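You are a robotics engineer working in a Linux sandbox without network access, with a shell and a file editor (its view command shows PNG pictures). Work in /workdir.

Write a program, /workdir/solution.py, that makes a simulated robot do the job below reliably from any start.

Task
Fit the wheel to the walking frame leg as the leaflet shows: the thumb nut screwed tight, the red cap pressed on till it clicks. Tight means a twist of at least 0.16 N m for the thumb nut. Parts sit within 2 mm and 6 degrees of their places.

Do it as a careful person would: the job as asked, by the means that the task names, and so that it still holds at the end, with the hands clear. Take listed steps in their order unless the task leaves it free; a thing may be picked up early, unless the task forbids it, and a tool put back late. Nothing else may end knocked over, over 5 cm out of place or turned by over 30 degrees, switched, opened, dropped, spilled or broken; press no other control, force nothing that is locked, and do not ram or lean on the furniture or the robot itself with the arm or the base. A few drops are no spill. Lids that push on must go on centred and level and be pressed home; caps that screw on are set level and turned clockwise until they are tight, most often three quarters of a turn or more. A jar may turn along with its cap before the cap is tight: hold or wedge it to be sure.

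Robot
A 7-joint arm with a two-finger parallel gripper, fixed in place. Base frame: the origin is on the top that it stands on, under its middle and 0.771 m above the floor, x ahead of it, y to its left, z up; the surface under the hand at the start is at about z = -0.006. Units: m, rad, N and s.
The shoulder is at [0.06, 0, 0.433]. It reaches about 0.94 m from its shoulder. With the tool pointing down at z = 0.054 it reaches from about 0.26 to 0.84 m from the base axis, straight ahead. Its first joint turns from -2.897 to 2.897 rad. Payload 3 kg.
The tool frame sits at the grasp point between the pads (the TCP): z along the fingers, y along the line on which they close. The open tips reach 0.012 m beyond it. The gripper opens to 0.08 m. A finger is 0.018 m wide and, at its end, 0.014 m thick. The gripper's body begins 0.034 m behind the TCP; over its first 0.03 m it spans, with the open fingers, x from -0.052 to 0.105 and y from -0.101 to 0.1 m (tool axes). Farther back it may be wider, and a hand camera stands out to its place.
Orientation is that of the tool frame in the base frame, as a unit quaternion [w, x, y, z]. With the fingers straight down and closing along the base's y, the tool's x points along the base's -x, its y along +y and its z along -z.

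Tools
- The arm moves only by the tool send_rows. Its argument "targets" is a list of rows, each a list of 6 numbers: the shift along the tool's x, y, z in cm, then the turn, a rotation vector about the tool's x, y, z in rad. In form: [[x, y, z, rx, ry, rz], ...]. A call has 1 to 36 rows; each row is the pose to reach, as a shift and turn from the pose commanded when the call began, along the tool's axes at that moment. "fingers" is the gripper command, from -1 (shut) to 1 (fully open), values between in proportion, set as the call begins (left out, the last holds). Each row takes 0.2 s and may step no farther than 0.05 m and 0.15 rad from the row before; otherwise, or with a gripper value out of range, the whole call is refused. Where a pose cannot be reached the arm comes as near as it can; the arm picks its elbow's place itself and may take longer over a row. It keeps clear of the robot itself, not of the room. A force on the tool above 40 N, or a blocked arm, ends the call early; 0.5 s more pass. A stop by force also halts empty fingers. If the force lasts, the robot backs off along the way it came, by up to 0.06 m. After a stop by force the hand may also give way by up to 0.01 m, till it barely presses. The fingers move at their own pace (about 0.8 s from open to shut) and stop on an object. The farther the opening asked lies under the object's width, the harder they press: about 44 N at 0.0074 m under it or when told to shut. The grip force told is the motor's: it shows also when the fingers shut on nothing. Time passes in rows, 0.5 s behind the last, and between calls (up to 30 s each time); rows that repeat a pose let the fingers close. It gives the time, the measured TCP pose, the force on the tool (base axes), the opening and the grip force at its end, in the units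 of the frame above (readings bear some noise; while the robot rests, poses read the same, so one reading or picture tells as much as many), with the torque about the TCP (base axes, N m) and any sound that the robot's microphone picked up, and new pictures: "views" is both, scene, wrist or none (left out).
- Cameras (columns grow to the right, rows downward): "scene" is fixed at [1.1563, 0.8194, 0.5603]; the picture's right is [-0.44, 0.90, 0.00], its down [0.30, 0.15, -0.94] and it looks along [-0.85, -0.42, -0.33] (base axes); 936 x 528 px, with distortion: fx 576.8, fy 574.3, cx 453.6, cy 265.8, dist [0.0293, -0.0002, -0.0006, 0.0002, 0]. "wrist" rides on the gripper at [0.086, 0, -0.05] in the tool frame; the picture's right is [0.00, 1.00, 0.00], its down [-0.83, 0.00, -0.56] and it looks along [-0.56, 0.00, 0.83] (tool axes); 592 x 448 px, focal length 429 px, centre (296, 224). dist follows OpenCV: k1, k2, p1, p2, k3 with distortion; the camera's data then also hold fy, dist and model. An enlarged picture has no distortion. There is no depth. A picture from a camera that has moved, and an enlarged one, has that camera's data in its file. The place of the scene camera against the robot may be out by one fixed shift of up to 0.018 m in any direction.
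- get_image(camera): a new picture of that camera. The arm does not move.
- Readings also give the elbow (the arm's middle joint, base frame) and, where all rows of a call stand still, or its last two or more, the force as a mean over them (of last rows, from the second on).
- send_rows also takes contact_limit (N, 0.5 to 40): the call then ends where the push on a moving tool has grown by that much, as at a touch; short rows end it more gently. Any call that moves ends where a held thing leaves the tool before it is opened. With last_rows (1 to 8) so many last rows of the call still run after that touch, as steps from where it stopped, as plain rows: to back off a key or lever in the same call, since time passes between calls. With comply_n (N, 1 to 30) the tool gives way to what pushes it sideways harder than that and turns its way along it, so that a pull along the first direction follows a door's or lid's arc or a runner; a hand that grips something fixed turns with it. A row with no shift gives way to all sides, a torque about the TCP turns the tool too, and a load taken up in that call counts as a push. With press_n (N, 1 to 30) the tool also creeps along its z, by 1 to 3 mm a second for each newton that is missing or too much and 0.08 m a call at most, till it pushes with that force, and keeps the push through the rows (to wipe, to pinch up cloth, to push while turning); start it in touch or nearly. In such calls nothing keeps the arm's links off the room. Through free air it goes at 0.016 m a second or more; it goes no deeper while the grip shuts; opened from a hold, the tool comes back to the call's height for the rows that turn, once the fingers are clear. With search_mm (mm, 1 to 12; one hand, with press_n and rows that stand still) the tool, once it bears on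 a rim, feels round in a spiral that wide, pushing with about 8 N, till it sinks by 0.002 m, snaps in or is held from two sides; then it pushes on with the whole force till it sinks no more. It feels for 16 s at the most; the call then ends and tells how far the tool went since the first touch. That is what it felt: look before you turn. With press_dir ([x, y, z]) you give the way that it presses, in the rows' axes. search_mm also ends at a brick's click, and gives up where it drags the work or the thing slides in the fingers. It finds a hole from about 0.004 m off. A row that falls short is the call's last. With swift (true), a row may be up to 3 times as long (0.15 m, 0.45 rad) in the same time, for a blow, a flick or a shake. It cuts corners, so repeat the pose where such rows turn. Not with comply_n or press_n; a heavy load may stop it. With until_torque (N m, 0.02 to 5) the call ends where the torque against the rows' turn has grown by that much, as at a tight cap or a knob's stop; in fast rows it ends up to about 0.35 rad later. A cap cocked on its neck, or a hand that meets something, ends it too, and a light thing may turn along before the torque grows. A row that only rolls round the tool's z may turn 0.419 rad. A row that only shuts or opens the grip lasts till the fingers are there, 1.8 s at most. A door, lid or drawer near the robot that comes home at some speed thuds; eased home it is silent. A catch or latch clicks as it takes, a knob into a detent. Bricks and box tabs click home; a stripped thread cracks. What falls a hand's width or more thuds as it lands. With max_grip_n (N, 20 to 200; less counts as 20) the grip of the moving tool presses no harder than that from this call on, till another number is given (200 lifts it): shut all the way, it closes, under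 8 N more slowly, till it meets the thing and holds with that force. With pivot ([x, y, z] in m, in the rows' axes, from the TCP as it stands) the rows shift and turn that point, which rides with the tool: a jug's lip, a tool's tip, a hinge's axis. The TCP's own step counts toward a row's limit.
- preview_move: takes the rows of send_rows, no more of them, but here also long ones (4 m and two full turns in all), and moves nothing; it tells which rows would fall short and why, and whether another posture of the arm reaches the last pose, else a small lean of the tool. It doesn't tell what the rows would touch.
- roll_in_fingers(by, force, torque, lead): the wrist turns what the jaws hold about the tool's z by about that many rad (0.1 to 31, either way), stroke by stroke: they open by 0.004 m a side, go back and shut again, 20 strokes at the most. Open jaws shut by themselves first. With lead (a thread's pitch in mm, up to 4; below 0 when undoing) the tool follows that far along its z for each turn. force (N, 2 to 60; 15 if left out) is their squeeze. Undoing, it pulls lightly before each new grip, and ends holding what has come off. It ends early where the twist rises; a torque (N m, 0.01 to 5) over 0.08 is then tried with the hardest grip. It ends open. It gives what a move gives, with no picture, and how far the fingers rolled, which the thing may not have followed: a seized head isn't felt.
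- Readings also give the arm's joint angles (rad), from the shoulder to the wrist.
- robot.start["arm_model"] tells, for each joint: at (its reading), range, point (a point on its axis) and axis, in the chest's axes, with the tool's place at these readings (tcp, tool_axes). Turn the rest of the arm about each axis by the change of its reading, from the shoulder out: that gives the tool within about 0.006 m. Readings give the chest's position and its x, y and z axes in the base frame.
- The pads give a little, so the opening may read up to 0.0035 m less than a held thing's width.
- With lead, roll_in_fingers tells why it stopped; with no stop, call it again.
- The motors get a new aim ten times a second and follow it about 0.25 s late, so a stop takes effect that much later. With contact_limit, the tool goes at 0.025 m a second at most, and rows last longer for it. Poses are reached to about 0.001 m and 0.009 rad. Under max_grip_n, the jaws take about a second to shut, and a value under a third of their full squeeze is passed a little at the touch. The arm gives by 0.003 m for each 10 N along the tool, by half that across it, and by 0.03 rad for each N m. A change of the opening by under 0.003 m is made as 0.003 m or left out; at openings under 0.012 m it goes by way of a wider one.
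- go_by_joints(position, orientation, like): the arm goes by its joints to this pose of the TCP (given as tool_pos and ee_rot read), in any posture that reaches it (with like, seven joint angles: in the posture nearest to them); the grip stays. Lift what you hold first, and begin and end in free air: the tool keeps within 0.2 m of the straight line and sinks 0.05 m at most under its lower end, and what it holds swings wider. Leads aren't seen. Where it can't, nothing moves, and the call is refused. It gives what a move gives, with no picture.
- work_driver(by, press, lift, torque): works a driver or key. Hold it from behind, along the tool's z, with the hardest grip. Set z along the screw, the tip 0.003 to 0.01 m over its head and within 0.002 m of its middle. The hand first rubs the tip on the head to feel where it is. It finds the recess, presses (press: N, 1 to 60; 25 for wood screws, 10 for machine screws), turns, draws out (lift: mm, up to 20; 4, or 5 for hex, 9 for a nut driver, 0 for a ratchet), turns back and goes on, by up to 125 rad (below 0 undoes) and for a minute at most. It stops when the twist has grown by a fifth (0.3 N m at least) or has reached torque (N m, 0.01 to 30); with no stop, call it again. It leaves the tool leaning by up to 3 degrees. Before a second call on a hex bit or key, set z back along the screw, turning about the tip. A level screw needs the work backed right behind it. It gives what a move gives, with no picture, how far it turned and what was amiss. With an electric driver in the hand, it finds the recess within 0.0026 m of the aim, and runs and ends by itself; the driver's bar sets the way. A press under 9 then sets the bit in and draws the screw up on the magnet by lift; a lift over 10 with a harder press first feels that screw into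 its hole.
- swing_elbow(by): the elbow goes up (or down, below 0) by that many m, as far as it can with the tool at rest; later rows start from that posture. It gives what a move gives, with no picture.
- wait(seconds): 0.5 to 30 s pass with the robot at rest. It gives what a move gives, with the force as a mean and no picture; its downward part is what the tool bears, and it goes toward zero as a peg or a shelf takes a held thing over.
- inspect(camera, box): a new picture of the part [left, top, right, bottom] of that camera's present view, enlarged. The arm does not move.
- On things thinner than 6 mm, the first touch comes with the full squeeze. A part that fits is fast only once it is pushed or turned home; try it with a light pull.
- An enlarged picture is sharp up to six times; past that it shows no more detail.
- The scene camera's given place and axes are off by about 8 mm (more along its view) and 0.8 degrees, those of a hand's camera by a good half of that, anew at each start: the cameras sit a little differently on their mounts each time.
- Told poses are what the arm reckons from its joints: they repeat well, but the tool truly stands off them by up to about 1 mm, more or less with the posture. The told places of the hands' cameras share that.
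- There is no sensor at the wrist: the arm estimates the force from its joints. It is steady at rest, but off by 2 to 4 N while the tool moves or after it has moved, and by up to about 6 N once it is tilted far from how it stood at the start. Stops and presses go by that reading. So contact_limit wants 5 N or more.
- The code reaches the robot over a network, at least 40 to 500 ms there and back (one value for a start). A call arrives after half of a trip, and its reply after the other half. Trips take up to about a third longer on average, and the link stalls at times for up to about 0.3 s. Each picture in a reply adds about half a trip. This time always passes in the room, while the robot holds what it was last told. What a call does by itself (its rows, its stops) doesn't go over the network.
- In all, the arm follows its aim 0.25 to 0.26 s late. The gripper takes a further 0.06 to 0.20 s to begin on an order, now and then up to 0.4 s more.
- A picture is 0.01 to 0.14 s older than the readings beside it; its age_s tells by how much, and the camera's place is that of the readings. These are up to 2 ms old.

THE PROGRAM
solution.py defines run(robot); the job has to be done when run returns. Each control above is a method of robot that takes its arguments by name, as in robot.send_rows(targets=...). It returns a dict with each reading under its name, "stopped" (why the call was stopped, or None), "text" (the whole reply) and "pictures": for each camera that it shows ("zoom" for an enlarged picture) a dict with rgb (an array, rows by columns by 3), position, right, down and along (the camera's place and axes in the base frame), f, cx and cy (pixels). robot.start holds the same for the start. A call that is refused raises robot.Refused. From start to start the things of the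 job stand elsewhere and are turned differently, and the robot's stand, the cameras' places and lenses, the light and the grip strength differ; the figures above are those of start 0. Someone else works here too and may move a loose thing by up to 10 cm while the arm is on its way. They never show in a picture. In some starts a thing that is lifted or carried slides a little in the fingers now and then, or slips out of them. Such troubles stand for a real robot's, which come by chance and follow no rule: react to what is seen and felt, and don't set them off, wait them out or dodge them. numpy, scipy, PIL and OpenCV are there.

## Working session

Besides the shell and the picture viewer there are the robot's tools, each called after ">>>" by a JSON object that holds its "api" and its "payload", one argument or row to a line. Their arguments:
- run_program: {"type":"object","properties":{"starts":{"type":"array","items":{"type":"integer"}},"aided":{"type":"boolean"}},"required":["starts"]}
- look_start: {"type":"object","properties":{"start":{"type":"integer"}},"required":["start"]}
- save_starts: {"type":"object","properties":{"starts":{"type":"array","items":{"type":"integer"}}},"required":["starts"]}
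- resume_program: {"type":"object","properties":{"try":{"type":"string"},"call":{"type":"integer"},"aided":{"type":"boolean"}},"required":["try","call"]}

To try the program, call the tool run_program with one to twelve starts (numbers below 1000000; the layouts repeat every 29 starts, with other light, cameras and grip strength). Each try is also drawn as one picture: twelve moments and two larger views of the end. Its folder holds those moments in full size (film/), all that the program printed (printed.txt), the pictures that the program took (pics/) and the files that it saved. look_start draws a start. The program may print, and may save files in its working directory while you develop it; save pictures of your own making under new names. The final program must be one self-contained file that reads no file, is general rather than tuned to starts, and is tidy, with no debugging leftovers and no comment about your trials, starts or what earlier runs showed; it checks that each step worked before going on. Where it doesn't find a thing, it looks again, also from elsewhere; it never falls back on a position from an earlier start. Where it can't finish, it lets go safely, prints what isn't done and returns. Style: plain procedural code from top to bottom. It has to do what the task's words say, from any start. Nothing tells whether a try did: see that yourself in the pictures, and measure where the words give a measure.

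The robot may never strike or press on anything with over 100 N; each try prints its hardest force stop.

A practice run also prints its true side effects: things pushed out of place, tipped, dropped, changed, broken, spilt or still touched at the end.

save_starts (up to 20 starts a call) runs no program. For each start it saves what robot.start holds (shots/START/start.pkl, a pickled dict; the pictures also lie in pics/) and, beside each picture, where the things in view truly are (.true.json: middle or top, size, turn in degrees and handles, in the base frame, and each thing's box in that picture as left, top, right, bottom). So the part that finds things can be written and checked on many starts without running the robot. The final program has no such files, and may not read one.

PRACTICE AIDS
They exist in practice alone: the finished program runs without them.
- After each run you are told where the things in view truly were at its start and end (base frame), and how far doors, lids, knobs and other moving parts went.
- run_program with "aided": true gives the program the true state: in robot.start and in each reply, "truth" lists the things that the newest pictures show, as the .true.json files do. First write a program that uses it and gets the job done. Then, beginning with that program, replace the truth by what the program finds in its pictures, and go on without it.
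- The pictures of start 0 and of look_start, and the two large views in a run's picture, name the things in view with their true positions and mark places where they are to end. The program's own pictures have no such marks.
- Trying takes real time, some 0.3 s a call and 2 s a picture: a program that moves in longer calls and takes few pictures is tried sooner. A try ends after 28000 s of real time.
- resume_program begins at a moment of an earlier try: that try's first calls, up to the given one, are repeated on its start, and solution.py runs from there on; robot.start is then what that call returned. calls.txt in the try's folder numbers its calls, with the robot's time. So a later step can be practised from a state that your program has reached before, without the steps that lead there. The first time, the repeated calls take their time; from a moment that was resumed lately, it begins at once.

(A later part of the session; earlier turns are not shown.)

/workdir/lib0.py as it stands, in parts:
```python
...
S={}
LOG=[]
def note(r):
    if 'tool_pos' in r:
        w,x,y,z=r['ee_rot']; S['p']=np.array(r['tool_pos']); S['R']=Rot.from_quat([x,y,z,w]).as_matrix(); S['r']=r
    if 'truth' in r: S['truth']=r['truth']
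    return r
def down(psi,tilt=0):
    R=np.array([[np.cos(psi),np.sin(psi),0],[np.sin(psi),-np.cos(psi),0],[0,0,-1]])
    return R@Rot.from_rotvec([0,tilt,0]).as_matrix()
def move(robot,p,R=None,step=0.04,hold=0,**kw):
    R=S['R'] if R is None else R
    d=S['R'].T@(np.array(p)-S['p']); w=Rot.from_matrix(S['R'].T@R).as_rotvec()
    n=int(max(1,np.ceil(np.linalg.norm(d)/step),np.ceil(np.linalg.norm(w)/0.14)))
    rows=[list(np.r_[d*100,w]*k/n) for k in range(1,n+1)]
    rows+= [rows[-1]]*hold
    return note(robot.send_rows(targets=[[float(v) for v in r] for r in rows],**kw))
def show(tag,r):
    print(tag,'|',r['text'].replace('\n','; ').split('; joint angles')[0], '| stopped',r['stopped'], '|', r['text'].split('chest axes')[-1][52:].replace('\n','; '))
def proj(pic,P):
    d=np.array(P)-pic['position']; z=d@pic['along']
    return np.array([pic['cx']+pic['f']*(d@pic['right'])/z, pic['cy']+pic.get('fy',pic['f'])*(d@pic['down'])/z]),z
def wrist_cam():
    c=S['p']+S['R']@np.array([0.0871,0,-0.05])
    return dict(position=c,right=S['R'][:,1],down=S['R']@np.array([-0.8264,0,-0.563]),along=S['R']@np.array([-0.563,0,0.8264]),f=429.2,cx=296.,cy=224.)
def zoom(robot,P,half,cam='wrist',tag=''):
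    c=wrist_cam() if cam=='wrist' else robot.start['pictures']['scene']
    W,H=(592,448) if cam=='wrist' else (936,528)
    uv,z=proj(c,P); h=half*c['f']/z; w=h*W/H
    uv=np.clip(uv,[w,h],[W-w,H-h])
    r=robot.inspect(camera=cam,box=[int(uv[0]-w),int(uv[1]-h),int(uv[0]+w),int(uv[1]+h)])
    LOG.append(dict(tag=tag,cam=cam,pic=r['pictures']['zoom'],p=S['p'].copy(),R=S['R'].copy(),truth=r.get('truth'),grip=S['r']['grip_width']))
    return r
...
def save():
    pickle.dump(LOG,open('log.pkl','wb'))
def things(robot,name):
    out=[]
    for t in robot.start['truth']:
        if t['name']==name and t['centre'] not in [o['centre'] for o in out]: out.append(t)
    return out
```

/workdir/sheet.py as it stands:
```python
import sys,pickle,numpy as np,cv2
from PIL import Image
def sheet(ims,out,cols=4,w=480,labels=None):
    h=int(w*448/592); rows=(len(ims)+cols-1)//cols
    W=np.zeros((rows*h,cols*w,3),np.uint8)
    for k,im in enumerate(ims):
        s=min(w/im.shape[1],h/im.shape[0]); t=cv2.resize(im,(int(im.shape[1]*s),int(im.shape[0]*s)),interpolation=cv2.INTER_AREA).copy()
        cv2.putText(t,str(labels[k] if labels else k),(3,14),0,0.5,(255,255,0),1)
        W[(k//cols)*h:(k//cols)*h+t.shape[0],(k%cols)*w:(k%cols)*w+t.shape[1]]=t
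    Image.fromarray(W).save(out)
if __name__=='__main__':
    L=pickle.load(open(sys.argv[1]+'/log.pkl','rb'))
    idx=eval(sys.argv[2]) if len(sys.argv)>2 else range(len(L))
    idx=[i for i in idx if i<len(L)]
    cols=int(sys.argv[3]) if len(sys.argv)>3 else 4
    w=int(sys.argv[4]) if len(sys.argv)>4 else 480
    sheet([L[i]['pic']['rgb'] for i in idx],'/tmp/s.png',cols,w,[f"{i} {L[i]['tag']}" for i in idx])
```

View /tmp/s.png

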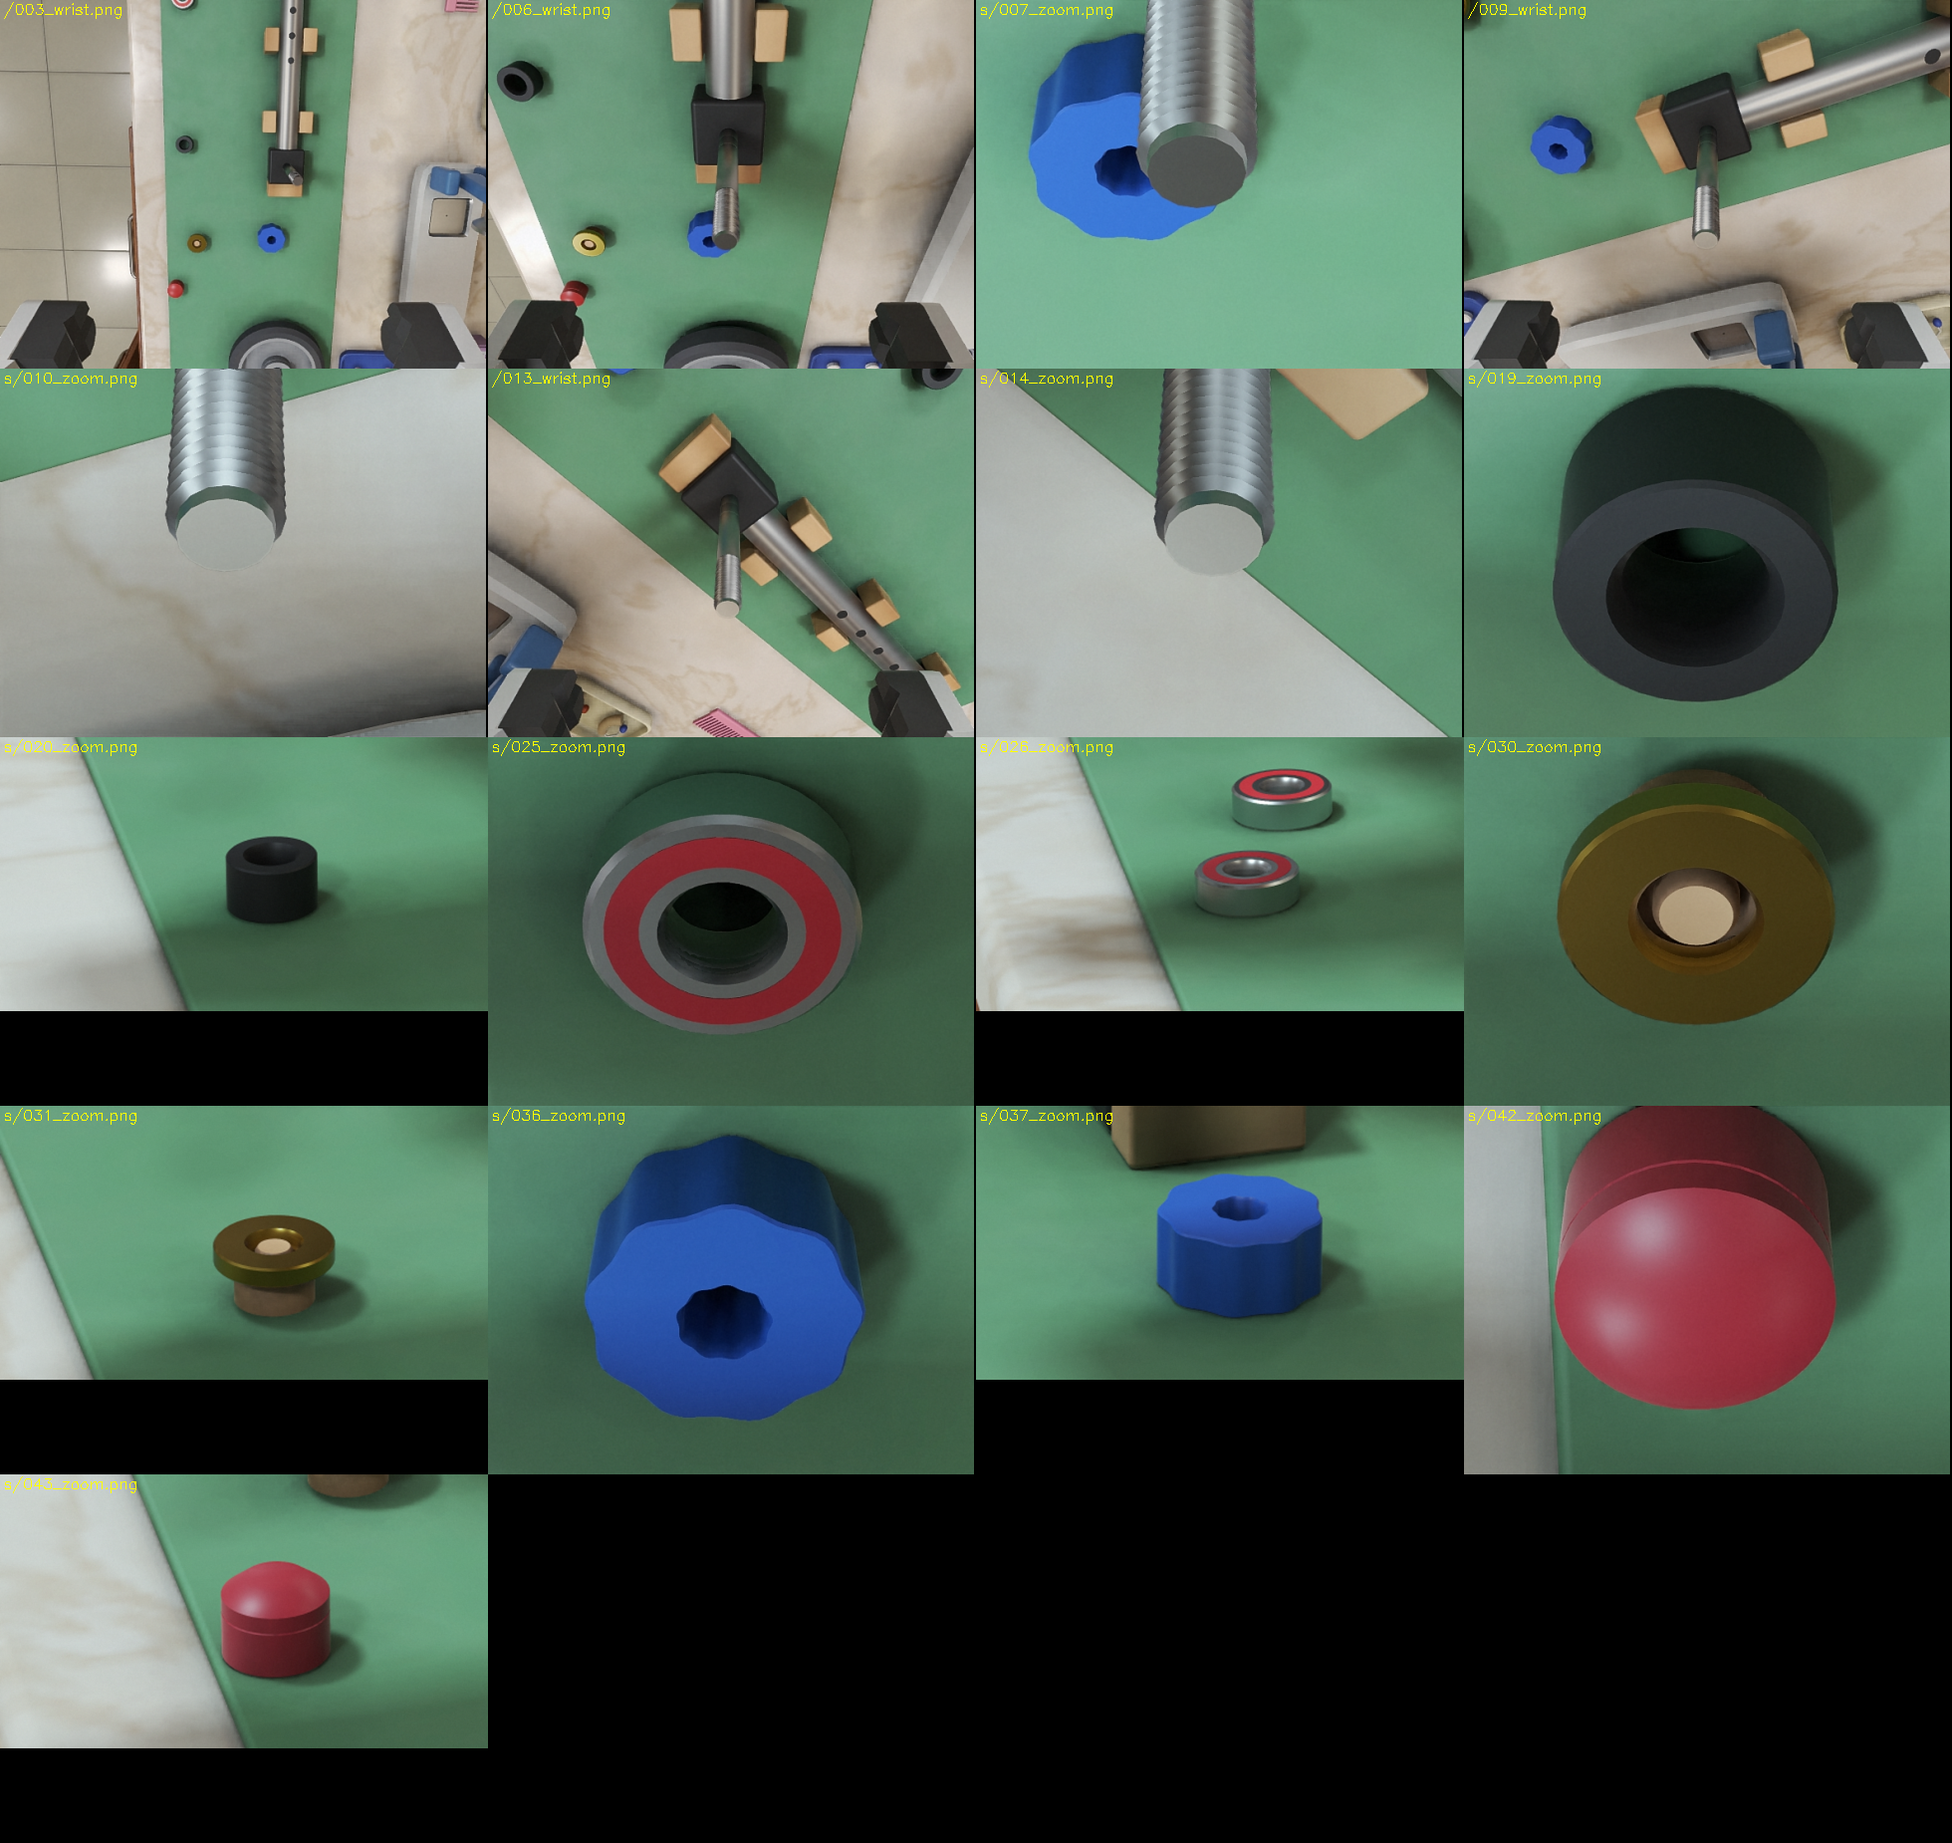

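```bash
cd /workdir && python3 - <<'EOF'
s=open('lib0.py').read()
s=s.replace("    uv=np.clip(uv,[w,h],[W-w,H-h])","    h=min(h,H/2); w=h*W/H\n    uv=np.clip(uv,[w,h],[W-w,H-h])")
s=s.replace('''def show(tag,r):
    print(tag,'|',r['text'].replace('\\n','; ').split('; joint angles')[0], '| stopped',r['stopped'], '|', r['text'].split('chest axes')[-1][52:].replace('\\n','; '))''','''def show(tag,r):
    skip=('clock','tool_pos','ee_rot','contact_force','moment','grip_width','gripper_force','joint angles','elbow','chest')
    extra=[l for l in r['text'].split('\\n') if not l.startswith(skip)]
    print(tag,f"t={r['clock']}",r['tool_pos'],'F',r['contact_force'],'M',r['moment'],'w',r['grip_width'],r['gripper_force'],'STOP '+str(r['stopped']) if r['stopped'] else '',' / '.join(extra),file=OUT,flush=True)
OUT=open('out.txt','w')
def tell(r,names):
    for t in r.get('truth',[]):
        if t['name'] in names: print('     truth',t['name'],t['centre'],'tilt',t['tilt'],'yaw',t['yaw'],t['foot_top_z'],file=OUT,flush=True)''')
open('lib0.py','w').write(s)
EOF
cat > ex2.py <<'EOF'
def run(robot):
  try:
    note(robot.start)
    leg=things(robot,'walking frame leg')[0]
    a=np.radians(leg['yaw']); u=np.array([np.cos(a),np.sin(a),0]); v=np.array([-np.sin(a),np.cos(a),0])
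    L=leg['size'][0]
    ax=np.array(leg['centre'])+u*(L/2-leg['size'][1]/2); ax[2]=leg['foot_top_z'][1]
    psi=a+np.pi
    move(robot,[*S['p'][:2],0.33])
    move(robot,ax*[1,1,0]-v*0.05+[0,0,0.33],down(psi))
    seq=[things(robot,'axle spacer')[0],things(robot,'ball bearing')[0],things(robot,'frame wheel')[0],things(robot,'ball bearing')[1],things(robot,'thick washer')[0],things(robot,'thumb nut')[0],things(robot,'axle cap')[0]]
    for t in seq:
        name=t['name']; c=np.array(t['centre']); foot,top=t['foot_top_z']
        zt=foot+0.0135
        if name=='frame wheel': zt=top-0.010+0.012
        if name=='thick washer': zt=foot-0.0005+0.012
        if name in('thumb nut','axle cap'): zt=foot+0.003+0.012
        below=zt-foot
        move(robot,[c[0],c[1],0.17],down(psi),fingers=0.3)
        move(robot,[c[0],c[1],zt+0.02])
        zoom(robot,c,0.025,tag=name+' pre')
        show(name+' down',move(robot,[c[0],c[1],zt],step=0.01))
        show('shut',move(robot,S['p'],fingers=-1,hold=5,max_grip_n=40))
        show('lift',move(robot,[c[0],c[1],0.17]))
        tell(zoom(robot,S['p']+[0,0,-0.008],0.022,tag=name+' hand'),[name])
        move(robot,ax+[0,0,below+0.02])
        show('over',move(robot,ax+[0,0,below+0.003]))
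        zoom(robot,ax,0.03,tag=name+' over')
        tell(zoom(robot,ax,0.04,cam='scene',tag=name+' over'),[name])
        r=move(robot,ax+[0,0,-0.028],step=0.005,contact_limit=7); show('insert',r)
        tell(zoom(robot,ax+[0,0,-0.03],0.05,cam='scene',tag=name+' in'),[name])
        if name=='thumb nut':
            for k in range(3):
                r=note(robot.roll_in_fingers(by=20,lead=1.25,torque=0.3)); show('roll',r)
                tell(zoom(robot,ax+[0,0,-0.01],0.03,cam='scene',tag=name+' roll'),[name])
                if r['stopped'] or 'twist' in r['text']: break
        if name=='axle cap':
            r=note(robot.send_rows(targets=[[0,0,0,0,0,0]]*10,press_n=25)); show('press',r)
        show('open',move(robot,S['p'],fingers=0.3,hold=3))
        move(robot,[ax[0],ax[1],0.17])
        tell(zoom(robot,ax+[0,0,-0.03],0.05,cam='scene',tag=name+' done'),[name])
  finally:
    save()
EOF
cat lib0.py ex2.py > solution.py
```

```text
(no output)
```

>>> {"api": "run_program", "payload": {
  "starts": [1],
  "aided": true
}}

```text
start 1: the program ran to its end; ended at 132 s after 117 calls; force stops 1, the hardest at 48 N; side effects: leg tube tipped; picture: runs/005_start1/film.png
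truly, at the start (base frame, m): walking frame leg middle [0.394, 0.029, 0.05], turned -4.0 degrees; axle spacer middle [0.496, -0.094, 0.001], turned -55.0 degrees; ball bearing middle [0.341, -0.082, -0.001], turned 161.0 degrees; frame wheel middle [0.782, -0.003, 0.013], turned 8.0 degrees; ball bearing middle [0.287, -0.06, -0.001], turned -4.0 degrees; thick washer middle [0.615, -0.09, 0.005], turned -4.0 degrees; thumb nut middle [0.614, -0.001, 0.003], turned 162.0 degrees; axle cap middle [0.674, -0.122, 0.003], turned 122.0 degrees; crusher lever middle [0.567, 0.204, 0.136], turned to 80.0 degrees (shut 0.0, open 80.0); right hearing aid middle [0.48, 0.281, 0.001], turned -4.0 degrees; hearing aid dish middle [0.457, 0.283, -0.001], turned -4.0 degrees; rechargeable battery middle [0.573, 0.364, 0.017], turned 86.0 degrees; tablet crusher middle [0.641, 0.199, 0.025], turned 86.0 degrees; hearing aid dryer start button middle [0.542, 0.434, 0.05], slid to -0.0 (shut 0.0, open 0.003); rechargeable battery middle [0.603, 0.362, 0.017], turned 86.0 degrees; hearing aid dryer lid middle [0.513, 0.496, 0.053], turned to -0.0 degrees (shut 0.0, open 105.0)
truly, at the end (base frame, m): walking frame leg middle [0.436, 0.015, 0.027], turned 29.0 degrees; axle spacer middle [0.569, 0.045, 0.009], turned 36.0 degrees; ball bearing middle [0.576, 0.032, 0.009], turned -163.0 degrees; frame wheel middle [0.661, 0.025, 0.016], turned 9.0 degrees; ball bearing middle [0.632, 0.017, 0.032], turned 12.0 degrees; thick washer middle [0.615, -0.09, 0.005], turned -4.0 degrees; thumb nut middle [0.623, -0.001, 0.003], turned 164.0 degrees; axle cap middle [0.674, -0.122, 0.003], turned 122.0 degrees; wheel jig middle [0.524, -0.015, 0.005], turned -4.0 degrees; crusher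 lever middle [0.567, 0.204, 0.136], turned to 80.0 degrees (shut 0.0, open 80.0); tablet crusher middle [0.641, 0.199, 0.025], turned 86.0 degrees; right hearing aid middle [0.48, 0.281, 0.001], turned -4.0 degrees; hearing aid dish middle [0.457, 0.283, -0.001], turned -4.0 degrees; tablet middle [0.809, 0.105, -0.002], turned 86.0 degrees; tablet middle [0.812, 0.145, -0.002], turned 86.0 degrees; comb middle [0.292, 0.226, -0.006], turned -6.0 degrees
truly, parts that move: crusher lever turns from 0 (shut) to 80 (open) degrees: 80 at the start, 80 to 80 on the way, 80 at the end; hearing aid dryer start button slides from 0 (shut) to 3 (open) mm: -0 at the start, -0 to -0 on the way, -0 at the end; hearing aid dryer lid turns from 0 (shut) to 105 (open) degrees: -0 at the start, -0 to -0 on the way, -0 at the end; top hearing drawer slides from 0 (shut) to 380 (open) mm: 47 at the start, 47 to 47 on the way, 47 at the end; top tablet drawer slides from 0 (shut) to 380 (open) mm: 28.5 at the start, 28.5 to 28.5 on the way, 28.5 at the end; monday lid turns from 0 (shut) to 115 (open) degrees: -0 at the start, -0 to -0 on the way, -0 at the end
```

```bash
cd /workdir && head -70 runs/005_start1/out.txt | cut -c1-330; python3 sheet.py runs/005_start1 "range(0,24)" 6 330
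```

```text
axle spacer down t=9.3 [0.4965, -0.0943, 0.0095] F [0.5, -0.1, -0.5] M [0.05, 0.13, 0.09] w 0.0521 0.0  joints allow a turn about the tool's z of: [3.142, -4.538]
shut t=11.5 [0.4963, -0.0943, 0.0093] F [0.4, 0.0, -0.4] M [0.05, 0.12, 0.09] w 0.0182 29.3  mean force: [0.43, -0.11, -0.39] / joints allow a turn about the tool's z of: [3.142, -4.538]
lift t=13.4 [0.495, -0.0942, 0.1699] F [-0.2, 1.3, 0.0] M [-0.14, 0.03, -0.15] w 0.0182 28.7  joints allow a turn about the tool's z of: [2.967, -4.363]
     truth axle spacer [0.495, -0.094, 0.162] tilt 0 yaw -55.0 [0.156, 0.168]
over t=16.0 [0.5261, 0.0196, 0.122] F [-1.4, -0.3, 0.4] M [0.01, -0.05, -0.03] w 0.0182 28.8  joints allow a turn about the tool's z of: [2.793, -4.538]
     truth axle spacer [0.526, 0.019, 0.114] tilt 0 yaw -55.0 [0.108, 0.12]
insert t=19.1 [0.5263, 0.0197, 0.0772] F [0.6, -0.3, 1.9] M [-0.07, 0.21, 0.02] w 0.0182 28.9  joints allow a turn about the tool's z of: [2.793, -4.538]
     truth axle spacer [0.527, 0.02, 0.069] tilt 0 yaw -55.0 [0.063, 0.075]
open t=21.2 [0.5263, 0.0197, 0.0772] F [0.6, -0.3, 1.9] M [-0.07, 0.2, 0.02] w 0.0521 0.1  mean force: [0.63, -0.26, 1.91] / joints allow a turn about the tool's z of: [2.793, -4.538]
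     truth axle spacer [0.527, 0.02, 0.03] tilt 0 yaw -52.0 [0.025, 0.036]
ball bearing down t=27.7 [0.3406, -0.0823, 0.0102] F [-0.3, 0.8, 0.4] M [-0.17, -0.01, 0.0] w 0.0521 0.1  joints allow a turn about the tool's z of: [3.316, -4.363]
shut t=29.9 [0.3405, -0.0823, 0.0099] F [-0.6, 0.8, 0.7] M [-0.2, -0.05, -0.01] w 0.0236 29.3  mean force: [-0.51, 0.79, 0.74] / joints allow a turn about the tool's z of: [3.316, -4.363]
lift t=32.6 [0.3426, -0.082, 0.1697] F [-0.9, -0.1, 0.0] M [-0.05, -0.07, -0.09] w 0.0236 29.0  joints allow a turn about the tool's z of: [2.269, -3.316]
     truth ball bearing [0.343, -0.082, 0.159] tilt 0 yaw 161.0 [0.156, 0.163]
     truth ball bearing [0.287, -0.06, -0.001] tilt 0 yaw -4.0 [-0.004, 0.003]
over t=35.6 [0.526, 0.0191, 0.121] F [-0.5, -1.0, 0.5] M [-0.04, -0.02, 0.03] w 0.0236 29.3  joints allow a turn about the tool's z of: [2.793, -4.538]
     truth ball bearing [0.526, 0.019, 0.111] tilt 0 yaw 161.0 [0.107, 0.115]
     truth ball bearing [0.287, -0.06, -0.001] tilt 0 yaw -4.0 [-0.004, 0.003]
insert t=37.3 [0.526, 0.0194, 0.1162] F [-0.9, 0.6, -2.3] M [-0.13, -0.15, 0.02] w 0.0236 28.6 STOP stopped in row 3: the force on the tool changed by as much as was asked; the commanded pose now lies on the row's line, as far along as the tool got joints allow a turn about the tool's z of: [2.793, -4.538] / stopped in row 3: th
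     truth ball bearing [0.527, 0.019, 0.106] tilt 0 yaw 161.0 [0.102, 0.11]
     truth ball bearing [0.287, -0.06, -0.001] tilt 0 yaw -4.0 [-0.004, 0.003]
open t=39.4 [0.5261, 0.0194, 0.1163] F [-0.4, 0.6, -0.4] M [-0.12, -0.11, 0.02] w 0.0524 0.1  mean force: [-0.4, 0.64, -0.67] / joints allow a turn about the tool's z of: [2.793, -4.538]
     truth ball bearing [0.527, 0.019, 0.105] tilt 0 yaw 161.0 [0.101, 0.109]
     truth ball bearing [0.287, -0.06, -0.001] tilt 0 yaw -4.0 [-0.004, 0.003]
frame wheel down t=45.4 [0.7818, -0.0026, 0.0329] F [0.2, -0.5, 0.5] M [-0.07, 0.06, 0.11] w 0.0524 0.1  joints allow a turn about the tool's z of: [2.269, -4.014]
shut t=47.6 [0.7817, -0.0026, 0.0327] F [0.4, -0.5, 0.4] M [-0.05, 0.09, 0.1] w 0.0376 29.3  mean force: [0.22, -0.67, 0.36] / joints allow a turn about the tool's z of: [2.269, -4.014]
lift t=49.2 [0.7816, -0.0031, 0.1697] F [-0.9, 0.1, -1.7] M [-0.11, -0.02, -0.02] w 0.0376 29.2  joints allow a turn about the tool's z of: [2.269, -4.014]
     truth frame wheel [0.783, -0.003, 0.15] tilt 0 yaw 8.0 [0.133, 0.168]
over t=52.5 [0.5266, 0.0198, 0.1429] F [-0.7, -0.3, -2.3] M [-0.15, -0.02, 0.05] w 0.0376 29.0  joints allow a turn about the tool's z of: [2.793, -4.538]
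     truth frame wheel [0.527, 0.02, 0.123] tilt 0 yaw 8.0 [0.106, 0.141]
insert t=54.1 [0.527, 0.0198, 0.1404] F [0.4, -1.0, 0.5] M [0.03, 0.07, 0.01] w 0.0376 29.0 STOP stopped in row 3: the force on the tool changed by as much as was asked; the commanded pose now lies on the row's line, as far along as the tool got joints allow a turn about the tool's z of: [2.793, -4.538] / stopped in row 3: the f
     truth frame wheel [0.527, 0.02, 0.121] tilt 1 yaw 8.0 [0.102, 0.139]
open t=56.0 [0.5271, 0.0197, 0.1403] F [0.3, -0.8, 2.2] M [0.05, 0.08, 0.0] w 0.0517 0.2  mean force: [0.31, -0.81, 2.06] / joints allow a turn about the tool's z of: [2.793, -4.538]
     truth frame wheel [0.527, 0.02, 0.121] tilt 1 yaw 8.0 [0.102, 0.139]
ball bearing down t=63.8 [0.2869, -0.06, 0.0107] F [0.9, 0.2, 0.5] M [-0.01, 0.15, 0.16] w 0.0517 0.2  joints allow a turn about the tool's z of: [4.887, -2.618]
shut t=66.1 [0.2869, -0.06, 0.0106] F [0.8, 0.2, 0.7] M [-0.01, 0.15, 0.16] w 0.0239 29.3  mean force: [0.79, 0.16, 0.63] / joints allow a turn about the tool's z of: [4.887, -2.618]
lift t=69.4 [0.2868, -0.0611, 0.1703] F [0.6, -0.4, -0.2] M [-0.02, 0.06, -0.1] w 0.0239 29.4  joints allow a turn about the tool's z of: [4.887, -1.745]
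     truth ball bearing [0.527, 0.019, 0.105] tilt 1 yaw 161.0 [0.101, 0.109]
     truth ball bearing [0.288, -0.061, 0.159] tilt 0 yaw -4.0 [0.155, 0.163]
over t=72.6 [0.5281, 0.0202, 0.1216] F [-0.8, 1.4, 4.4] M [-0.27, -0.05, -0.01] w 0.0239 29.4  joints allow a turn about the tool's z of: [4.712, -0.873]
     truth ball bearing [0.572, 0.023, 0.097] tilt 14 yaw 156.0 [0.09, 0.105]
     truth ball bearing [0.527, 0.02, 0.111] tilt 16 yaw 1.0 [0.104, 0.118]
insert t=74.2 [0.5284, 0.0202, 0.12] F [-1.6, -1.1, 2.3] M [0.18, -0.14, -0.07] w 0.0239 29.0 STOP stopped in row 3: the force on the tool changed by as much as was asked; the commanded pose now lies on the row's line, as far along as the tool got joints allow a turn about the tool's z of: [4.712, -0.873] / stopped in row 3: the
     truth ball bearing [0.572, 0.023, 0.097] tilt 15 yaw 157.0 [0.089, 0.105]
     truth ball bearing [0.527, 0.02, 0.11] tilt 18 yaw 1.0 [0.102, 0.117]
open t=76.3 [0.5264, 0.0204, 0.1189] F [-2.4, -0.3, 1.6] M [0.14, 0.07, -0.01] w 0.0517 0.1  mean force: [-2.25, -0.49, 1.8] / joints allow a turn about the tool's z of: [4.712, -0.873]
     truth ball bearing [0.55, 0.018, 0.104] tilt 10 yaw 156.0 [0.098, 0.11]
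     truth ball bearing [0.502, 0.017, 0.094] tilt 45 yaw 2.0 [0.082, 0.106]
thick washer down t=81.5 [0.582, -0.0546, 0.0598] F [-1.3, 0.4, 0.0] M [-0.26, -0.09, -0.01] w 0.0521 0.0  out of reach, approached as far as the arm can: row 6 (row 6: joint 5, 6 at its end (1 is at the shoulder); short by 0.01 m and 0.017 rad) / joints allow a turn about the tool's z of: [4.887, -0.698]
shut t=83.7 [0.5823, -0.0548, 0.0605] F [-1.6, -0.3, -0.7] M [-0.22, -0.06, -0.03] w 0.0 21.6  mean force: [-1.57, -0.17, -0.59] / joints allow a turn about the tool's z of: [4.887, -0.698]
lift t=84.6 [0.5829, -0.0574, 0.0689] F [0.3, -0.8, 0.1] M [0.03, 0.04, -0.12] w 0.0 21.5  out of reach, approached as far as the arm can: row 1 (row 1: joint 5, 6 at its end (1 is at the shoulder); short by 0.031 m and 0.0 rad) / joints allow a turn about the tool's z of: [4.887, -0.698]
     truth thick washer [0.615, -0.09, 0.005] tilt 0 yaw -4.0 [0.003, 0.007]
over t=86.9 [0.5261, 0.0204, 0.1188] F [-1.3, -0.6, 0.0] M [-0.07, 0.08, 0.12] w 0.0 21.4  joints allow a turn about the tool's z of: [4.712, -1.396]
     truth thick washer [0.615, -0.09, 0.005] tilt 0 yaw -4.0 [0.003, 0.007]
insert t=89.8 [0.5263, 0.0195, 0.0777] F [-0.8, -0.3, 0.8] M [-0.07, -0.03, 0.04] w 0.0 21.3  joints allow a turn about the tool's z of: [4.712, -1.571]
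     truth thick washer [0.615, -0.09, 0.005] tilt 0 yaw -4.0 [0.003, 0.007]
open t=92.0 [0.5263, 0.0193, 0.0772] F [0.2, 0.1, -0.1] M [-0.12, 0.03, -0.03] w 0.0521 0.1  mean force: [-0.22, 0.01, 0.23] / joints allow a turn about the tool's z of: [4.712, -1.571]
     truth thick washer [0.615, -0.09, 0.005] tilt 0 yaw -4.0 [0.003, 0.007]
thumb nut down t=97.9 [0.6079, 0.0014, 0.0458] F [-2.3, -0.9, 6.5] M [-0.02, 0.12, -0.05] w 0.0524 0.7 STOP stopped in row 4: the force on the tool passed its limit at 48 N (the readings are from after the stop); the commanded pose is now the measured one joints allow a turn about the tool's z of: [4.887, -0.698] / stops so far:
shut t=100.4 [0.6088, 0.0003, 0.0475] F [-1.4, -0.7, 8.9] M [-0.19, -0.05, -0.07] w 0.0 22.7  mean force: [-1.36, -0.62, 8.21] / joints allow a turn about the tool's z of: [4.887, -0.698] / stops so far: 1, the hardest at 48 N
lift t=101.2 [0.6053, 0.001, 0.0532] F [0.0, -0.7, -0.3] M [0.05, 0.04, -0.06] w 0.0 23.0  out of reach, approached as far as the arm can: row 1 (row 1: joint 5, 6 at its end (1 is at the shoulder); short by 0.021 m and 0.017 rad) / joints allow a turn about the tool's z of: [4.887, -0.873] / stops so far: 1, the hardest at 48 N
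     truth thumb nut [0.623, -0.001, 0.003] tilt 0 yaw 164.0 [-0.004, 0.011]
over t=103.6 [0.5268, 0.0199, 0.1233] F [0.3, -0.3, 0.5] M [-0.05, 0.11, 0.01] w 0.0 22.4  joints allow a turn about the tool's z of: [4.712, -1.396] / stops so far: 1, the hardest at 48 N
     truth thumb nut [0.623, -0.001, 0.003] tilt 0 yaw 164.0 [-0.004, 0.011]
insert t=106.6 [0.5256, 0.0201, 0.0769] F [-0.6, 0.4, 0.5] M [-0.09, 0.01, -0.07] w 0.0 22.5  joints allow a turn about the tool's z of: [4.712, -1.571] / stops so far: 1, the hardest at 48 N
     truth thumb nut [0.623, -0.001, 0.003] tilt 0 yaw 164.0 [-0.004, 0.011]
roll t=109.0 [0.5256, 0.0201, 0.0771] F [-0.7, 0.4, 0.5] M [-0.07, 0.0, -0.07] w 0.0 22.7 STOP the jaws are shut, and hold nothing mean force: [-0.65, 0.43, 0.53] / stops so far: 1, the hardest at 48 N / fingers rolled: 0.0 / strokes: 0 / stopped: the jaws are shut, and hold nothing
     truth thumb nut [0.623, -0.001, 0.003] tilt 0 yaw 164.0 [-0.004, 0.011]
open t=111.3 [0.5256, 0.0201, 0.0771] F [-0.7, 0.4, 0.6] M [-0.09, 0.01, -0.07] w 0.0521 0.0  mean force: [-0.64, 0.39, 0.52] / joints allow a turn about the tool's z of: [4.712, -1.571] / stops so far: 1, the hardest at 48 N
     truth thumb nut [0.623, -0.001, 0.003] tilt 0 yaw 164.0 [-0.004, 0.011]
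```

View /tmp/s.png

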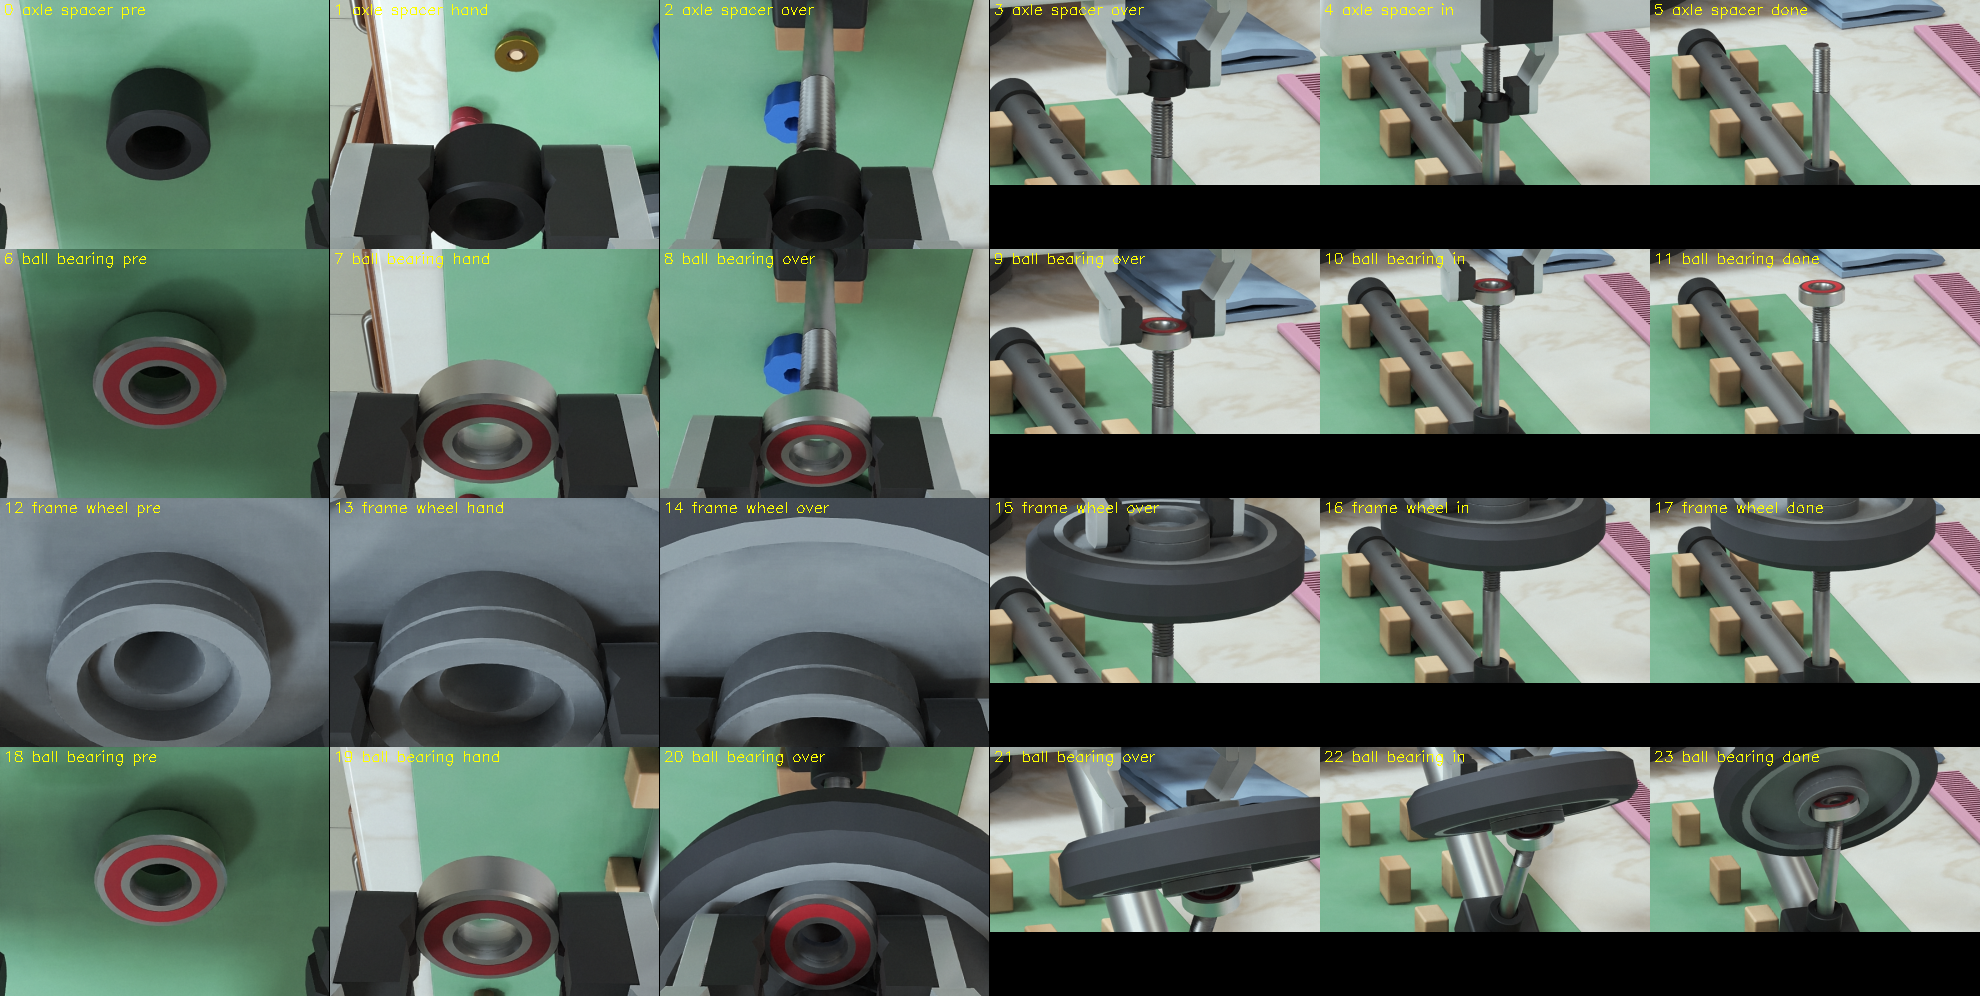

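```bash
cd /workdir && sed -n 14,34p runs/005_start1/calls.txt | tr '\n' ';'; python3 - <<'EOF'
s=open('/workdir/lib0.py').read()
s=s.replace("'elbow','chest')","'elbow','chest','joints allow')").replace("'w',r['grip_width']","'q',np.round(r['joint angles'],2).tolist(),'w',r['grip_width']").replace("'STOP '+str(r['stopped']) if r['stopped'] else ''","'STOP' if r['stopped'] else ''")
open('/workdir/lib0.py','w').write(s)
EOF
```

```text
14 19.1 s send_rows;15 19.3 s inspect;16 21.2 s send_rows;17 22.5 s send_rows;18 22.6 s inspect;19 24.7 s send_rows;20 26.5 s send_rows;21 26.6 s inspect;22 27.7 s send_rows;23 29.9 s send_rows;24 32.6 s send_rows;25 32.7 s inspect;26 34.8 s send_rows;27 35.6 s send_rows;28 35.8 s inspect;29 36.0 s inspect;30 37.3 s send_rows;31 37.4 s inspect;32 39.4 s send_rows;33 40.4 s send_rows;34 40.5 s inspect;
```

```bash
cd /workdir && cat > ex3.py <<'EOF'
def run(robot):
  try:
    note(robot.start)
    show('st',robot.start)
    ax=np.array([0.5265,0.0196,0.105])
    for k in range(8):
        r=move(robot,S['p']+[0,0,-0.003],step=0.001,hold=3); show('push',r)
        tell(robot.get_image(camera='wrist'),['ball bearing','walking frame leg'])
        if r['contact_force'][2]>30: break
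    r=move(robot,ax+[0,0,-0.028],step=0.002,contact_limit=30,hold=3); show('insert',r)
    show('open',move(robot,S['p'],fingers=0.3,hold=3))
    tell(robot.get_image(camera='wrist'),['ball bearing','walking frame leg'])
    move(robot,[ax[0],ax[1],0.17])
    zoom(robot,S['p']+[0,0,-0.008],0.04,tag='fingers')
    r=robot.inspect(camera='wrist',box=[40,330,200,448]); LOG.append(dict(tag='pad',pic=r['pictures']['zoom']))
  finally:
    save()
EOF
cat lib0.py ex3.py > solution.py
```

```text
(no output)
```

>>> {"api": "resume_program", "payload": {
  "try": "runs/005_start1",
  "call": 27,
  "aided": true
}}

```text
start 1: the program ran to its end; ended at 63 s after 22 calls; force stops 0; side effects: none; picture: runs/006_start1/film.png
truly, at the start (base frame, m): walking frame leg middle [0.394, 0.029, 0.05], turned -4.0 degrees; axle spacer middle [0.496, -0.094, 0.001], turned -55.0 degrees; ball bearing middle [0.341, -0.082, -0.001], turned 161.0 degrees; frame wheel middle [0.782, -0.003, 0.013], turned 8.0 degrees; ball bearing middle [0.287, -0.06, -0.001], turned -4.0 degrees; thick washer middle [0.615, -0.09, 0.005], turned -4.0 degrees; thumb nut middle [0.614, -0.001, 0.003], turned 162.0 degrees; axle cap middle [0.674, -0.122, 0.003], turned 122.0 degrees; crusher lever middle [0.567, 0.204, 0.136], turned to 80.0 degrees (shut 0.0, open 80.0); right hearing aid middle [0.48, 0.281, 0.001], turned -4.0 degrees; hearing aid dish middle [0.457, 0.283, -0.001], turned -4.0 degrees; rechargeable battery middle [0.573, 0.364, 0.017], turned 86.0 degrees; tablet crusher middle [0.641, 0.199, 0.025], turned 86.0 degrees; hearing aid dryer start button middle [0.542, 0.434, 0.05], slid to -0.0 (shut 0.0, open 0.003); rechargeable battery middle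 [0.603, 0.362, 0.017], turned 86.0 degrees; hearing aid dryer lid middle [0.513, 0.496, 0.053], turned to -0.0 degrees (shut 0.0, open 105.0)
truly, at the end (base frame, m): walking frame leg middle [0.395, 0.03, 0.05], turned -4.0 degrees; axle spacer middle [0.527, 0.02, 0.03], turned -53.0 degrees; ball bearing middle [0.527, 0.019, 0.068], turned 161.0 degrees; frame wheel middle [0.782, -0.003, 0.013], turned 8.0 degrees; ball bearing middle [0.287, -0.06, -0.001], turned -4.0 degrees; thick washer middle [0.615, -0.09, 0.005], turned -4.0 degrees; thumb nut middle [0.614, -0.001, 0.003], turned 162.0 degrees; axle cap middle [0.674, -0.122, 0.003], turned 122.0 degrees; wheel jig middle [0.524, -0.015, 0.005], turned -4.0 degrees; crusher lever middle [0.567, 0.204, 0.136], turned to 80.0 degrees (shut 0.0, open 80.0); tablet crusher middle [0.641, 0.199, 0.025], turned 86.0 degrees; right hearing aid middle [0.48, 0.281, 0.001], turned -4.0 degrees; hearing aid dish middle [0.457, 0.283, -0.001], turned -4.0 degrees; tablet middle [0.809, 0.105, -0.002], turned 86.0 degrees; tablet middle [0.812, 0.145, -0.002], turned 86.0 degrees; comb middle [0.292, 0.226, -0.006], turned -6.0 degrees
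truly, parts that move: crusher lever turns from 0 (shut) to 80 (open) degrees: 80 at the start, 80 to 80 on the way, 80 at the end; hearing aid dryer start button slides from 0 (shut) to 3 (open) mm: -0 at the start, -0 to -0 on the way, -0 at the end; hearing aid dryer lid turns from 0 (shut) to 105 (open) degrees: -0 at the start, -0 to -0 on the way, -0 at the end; top hearing drawer slides from 0 (shut) to 380 (open) mm: 47 at the start, 47 to 47 on the way, 47 at the end; top tablet drawer slides from 0 (shut) to 380 (open) mm: 28.5 at the start, 28.5 to 28.5 on the way, 28.5 at the end
```

```bash
cd /workdir && grep -v "0.287, -0.06\|frame leg" runs/006_start1/out.txt | cut -c1-260; python3 sheet.py runs/006_start1 "range(0,2)" 2 600
```

```text
st t=35.6 [0.5259, 0.0191, 0.1211] F [-0.5, -1.0, 0.5] M [-0.04, -0.02, 0.03] q [0.15, 0.44, -0.08, 2.46, 0.15, 0.24, 0.0] w 0.0236 28.8  
push t=37.7 [0.5262, 0.0191, 0.1186] F [0.8, -0.9, 0.2] M [0.07, 0.07, 0.06] q [0.14, 0.45, -0.08, 2.46, 0.15, 0.23, 0.0] w 0.0236 28.9  mean force: [0.69, -1.02, 0.26]
     truth ball bearing [0.527, 0.019, 0.108] tilt 0 yaw 161.0 [0.104, 0.112]
push t=40.0 [0.5263, 0.0193, 0.1175] F [-1.3, 0.5, 6.2] M [-0.1, 0.12, 0.15] q [0.14, 0.46, -0.08, 2.46, 0.15, 0.23, -0.0] w 0.0236 29.4  mean force: [-1.31, 0.58, 6.18]
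     truth ball bearing [0.527, 0.019, 0.107] tilt 0 yaw 161.0 [0.103, 0.111]
push t=42.3 [0.5268, 0.0194, 0.1156] F [-1.0, 0.4, 7.2] M [-0.1, 0.24, 0.12] q [0.14, 0.46, -0.07, 2.46, 0.15, 0.23, -0.0] w 0.0236 29.0  mean force: [-1.04, 0.34, 7.29]
     truth ball bearing [0.527, 0.019, 0.105] tilt 0 yaw 161.0 [0.101, 0.109]
push t=44.5 [0.5268, 0.0195, 0.1155] F [-2.1, -0.6, 14.3] M [-0.13, 0.25, 0.11] q [0.14, 0.46, -0.07, 2.46, 0.15, 0.22, -0.0] w 0.0236 28.8  mean force: [-2.24, -0.67, 14.42]
     truth ball bearing [0.527, 0.019, 0.105] tilt 0 yaw 161.0 [0.101, 0.109]
push t=46.8 [0.5271, 0.0195, 0.1133] F [-4.2, -0.7, 17.8] M [-0.2, 0.13, 0.16] q [0.14, 0.47, -0.07, 2.46, 0.15, 0.22, -0.0] w 0.0236 29.0  mean force: [-4.11, -0.71, 17.68]
     truth ball bearing [0.527, 0.019, 0.103] tilt 0 yaw 161.0 [0.099, 0.107]
push t=49.1 [0.5269, 0.0197, 0.1113] F [-5.8, -1.0, 20.4] M [-0.16, 0.13, 0.15] q [0.14, 0.48, -0.07, 2.45, 0.15, 0.21, -0.0] w 0.0236 29.3  mean force: [-5.84, -0.92, 20.39]
     truth ball bearing [0.527, 0.019, 0.102] tilt 0 yaw 161.0 [0.098, 0.106]
push t=51.4 [0.527, 0.0199, 0.1087] F [-6.2, -0.6, 19.7] M [-0.19, 0.0, 0.23] q [0.14, 0.48, -0.07, 2.45, 0.16, 0.21, -0.0] w 0.0236 29.0  mean force: [-6.09, -0.33, 19.6]
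     truth ball bearing [0.527, 0.02, 0.099] tilt 0 yaw 161.0 [0.095, 0.103]
push t=53.6 [0.527, 0.0196, 0.1051] F [-4.1, 1.0, 18.7] M [-0.23, 0.12, 0.09] q [0.13, 0.5, -0.06, 2.45, 0.16, 0.2, -0.01] w 0.0236 29.0  mean force: [-4.12, 0.95, 18.84]
     truth ball bearing [0.527, 0.019, 0.095] tilt 0 yaw 161.0 [0.092, 0.099]
insert t=58.1 [0.5271, 0.0193, 0.0773] F [-5.2, 1.3, 19.8] M [-0.16, -0.05, 0.04] q [0.11, 0.58, -0.04, 2.42, 0.17, 0.14, -0.02] w 0.0236 28.7  mean force: [-5.19, 1.23, 19.77]
open t=60.4 [0.5269, 0.0194, 0.0773] F [-0.6, -1.2, -0.1] M [0.15, -0.05, -0.02] q [0.11, 0.58, -0.04, 2.42, 0.17, 0.14, -0.02] w 0.0517 0.0  mean force: [-0.64, -1.23, 0.04]
     truth ball bearing [0.527, 0.019, 0.068] tilt 1 yaw 161.0 [0.064, 0.072]
```

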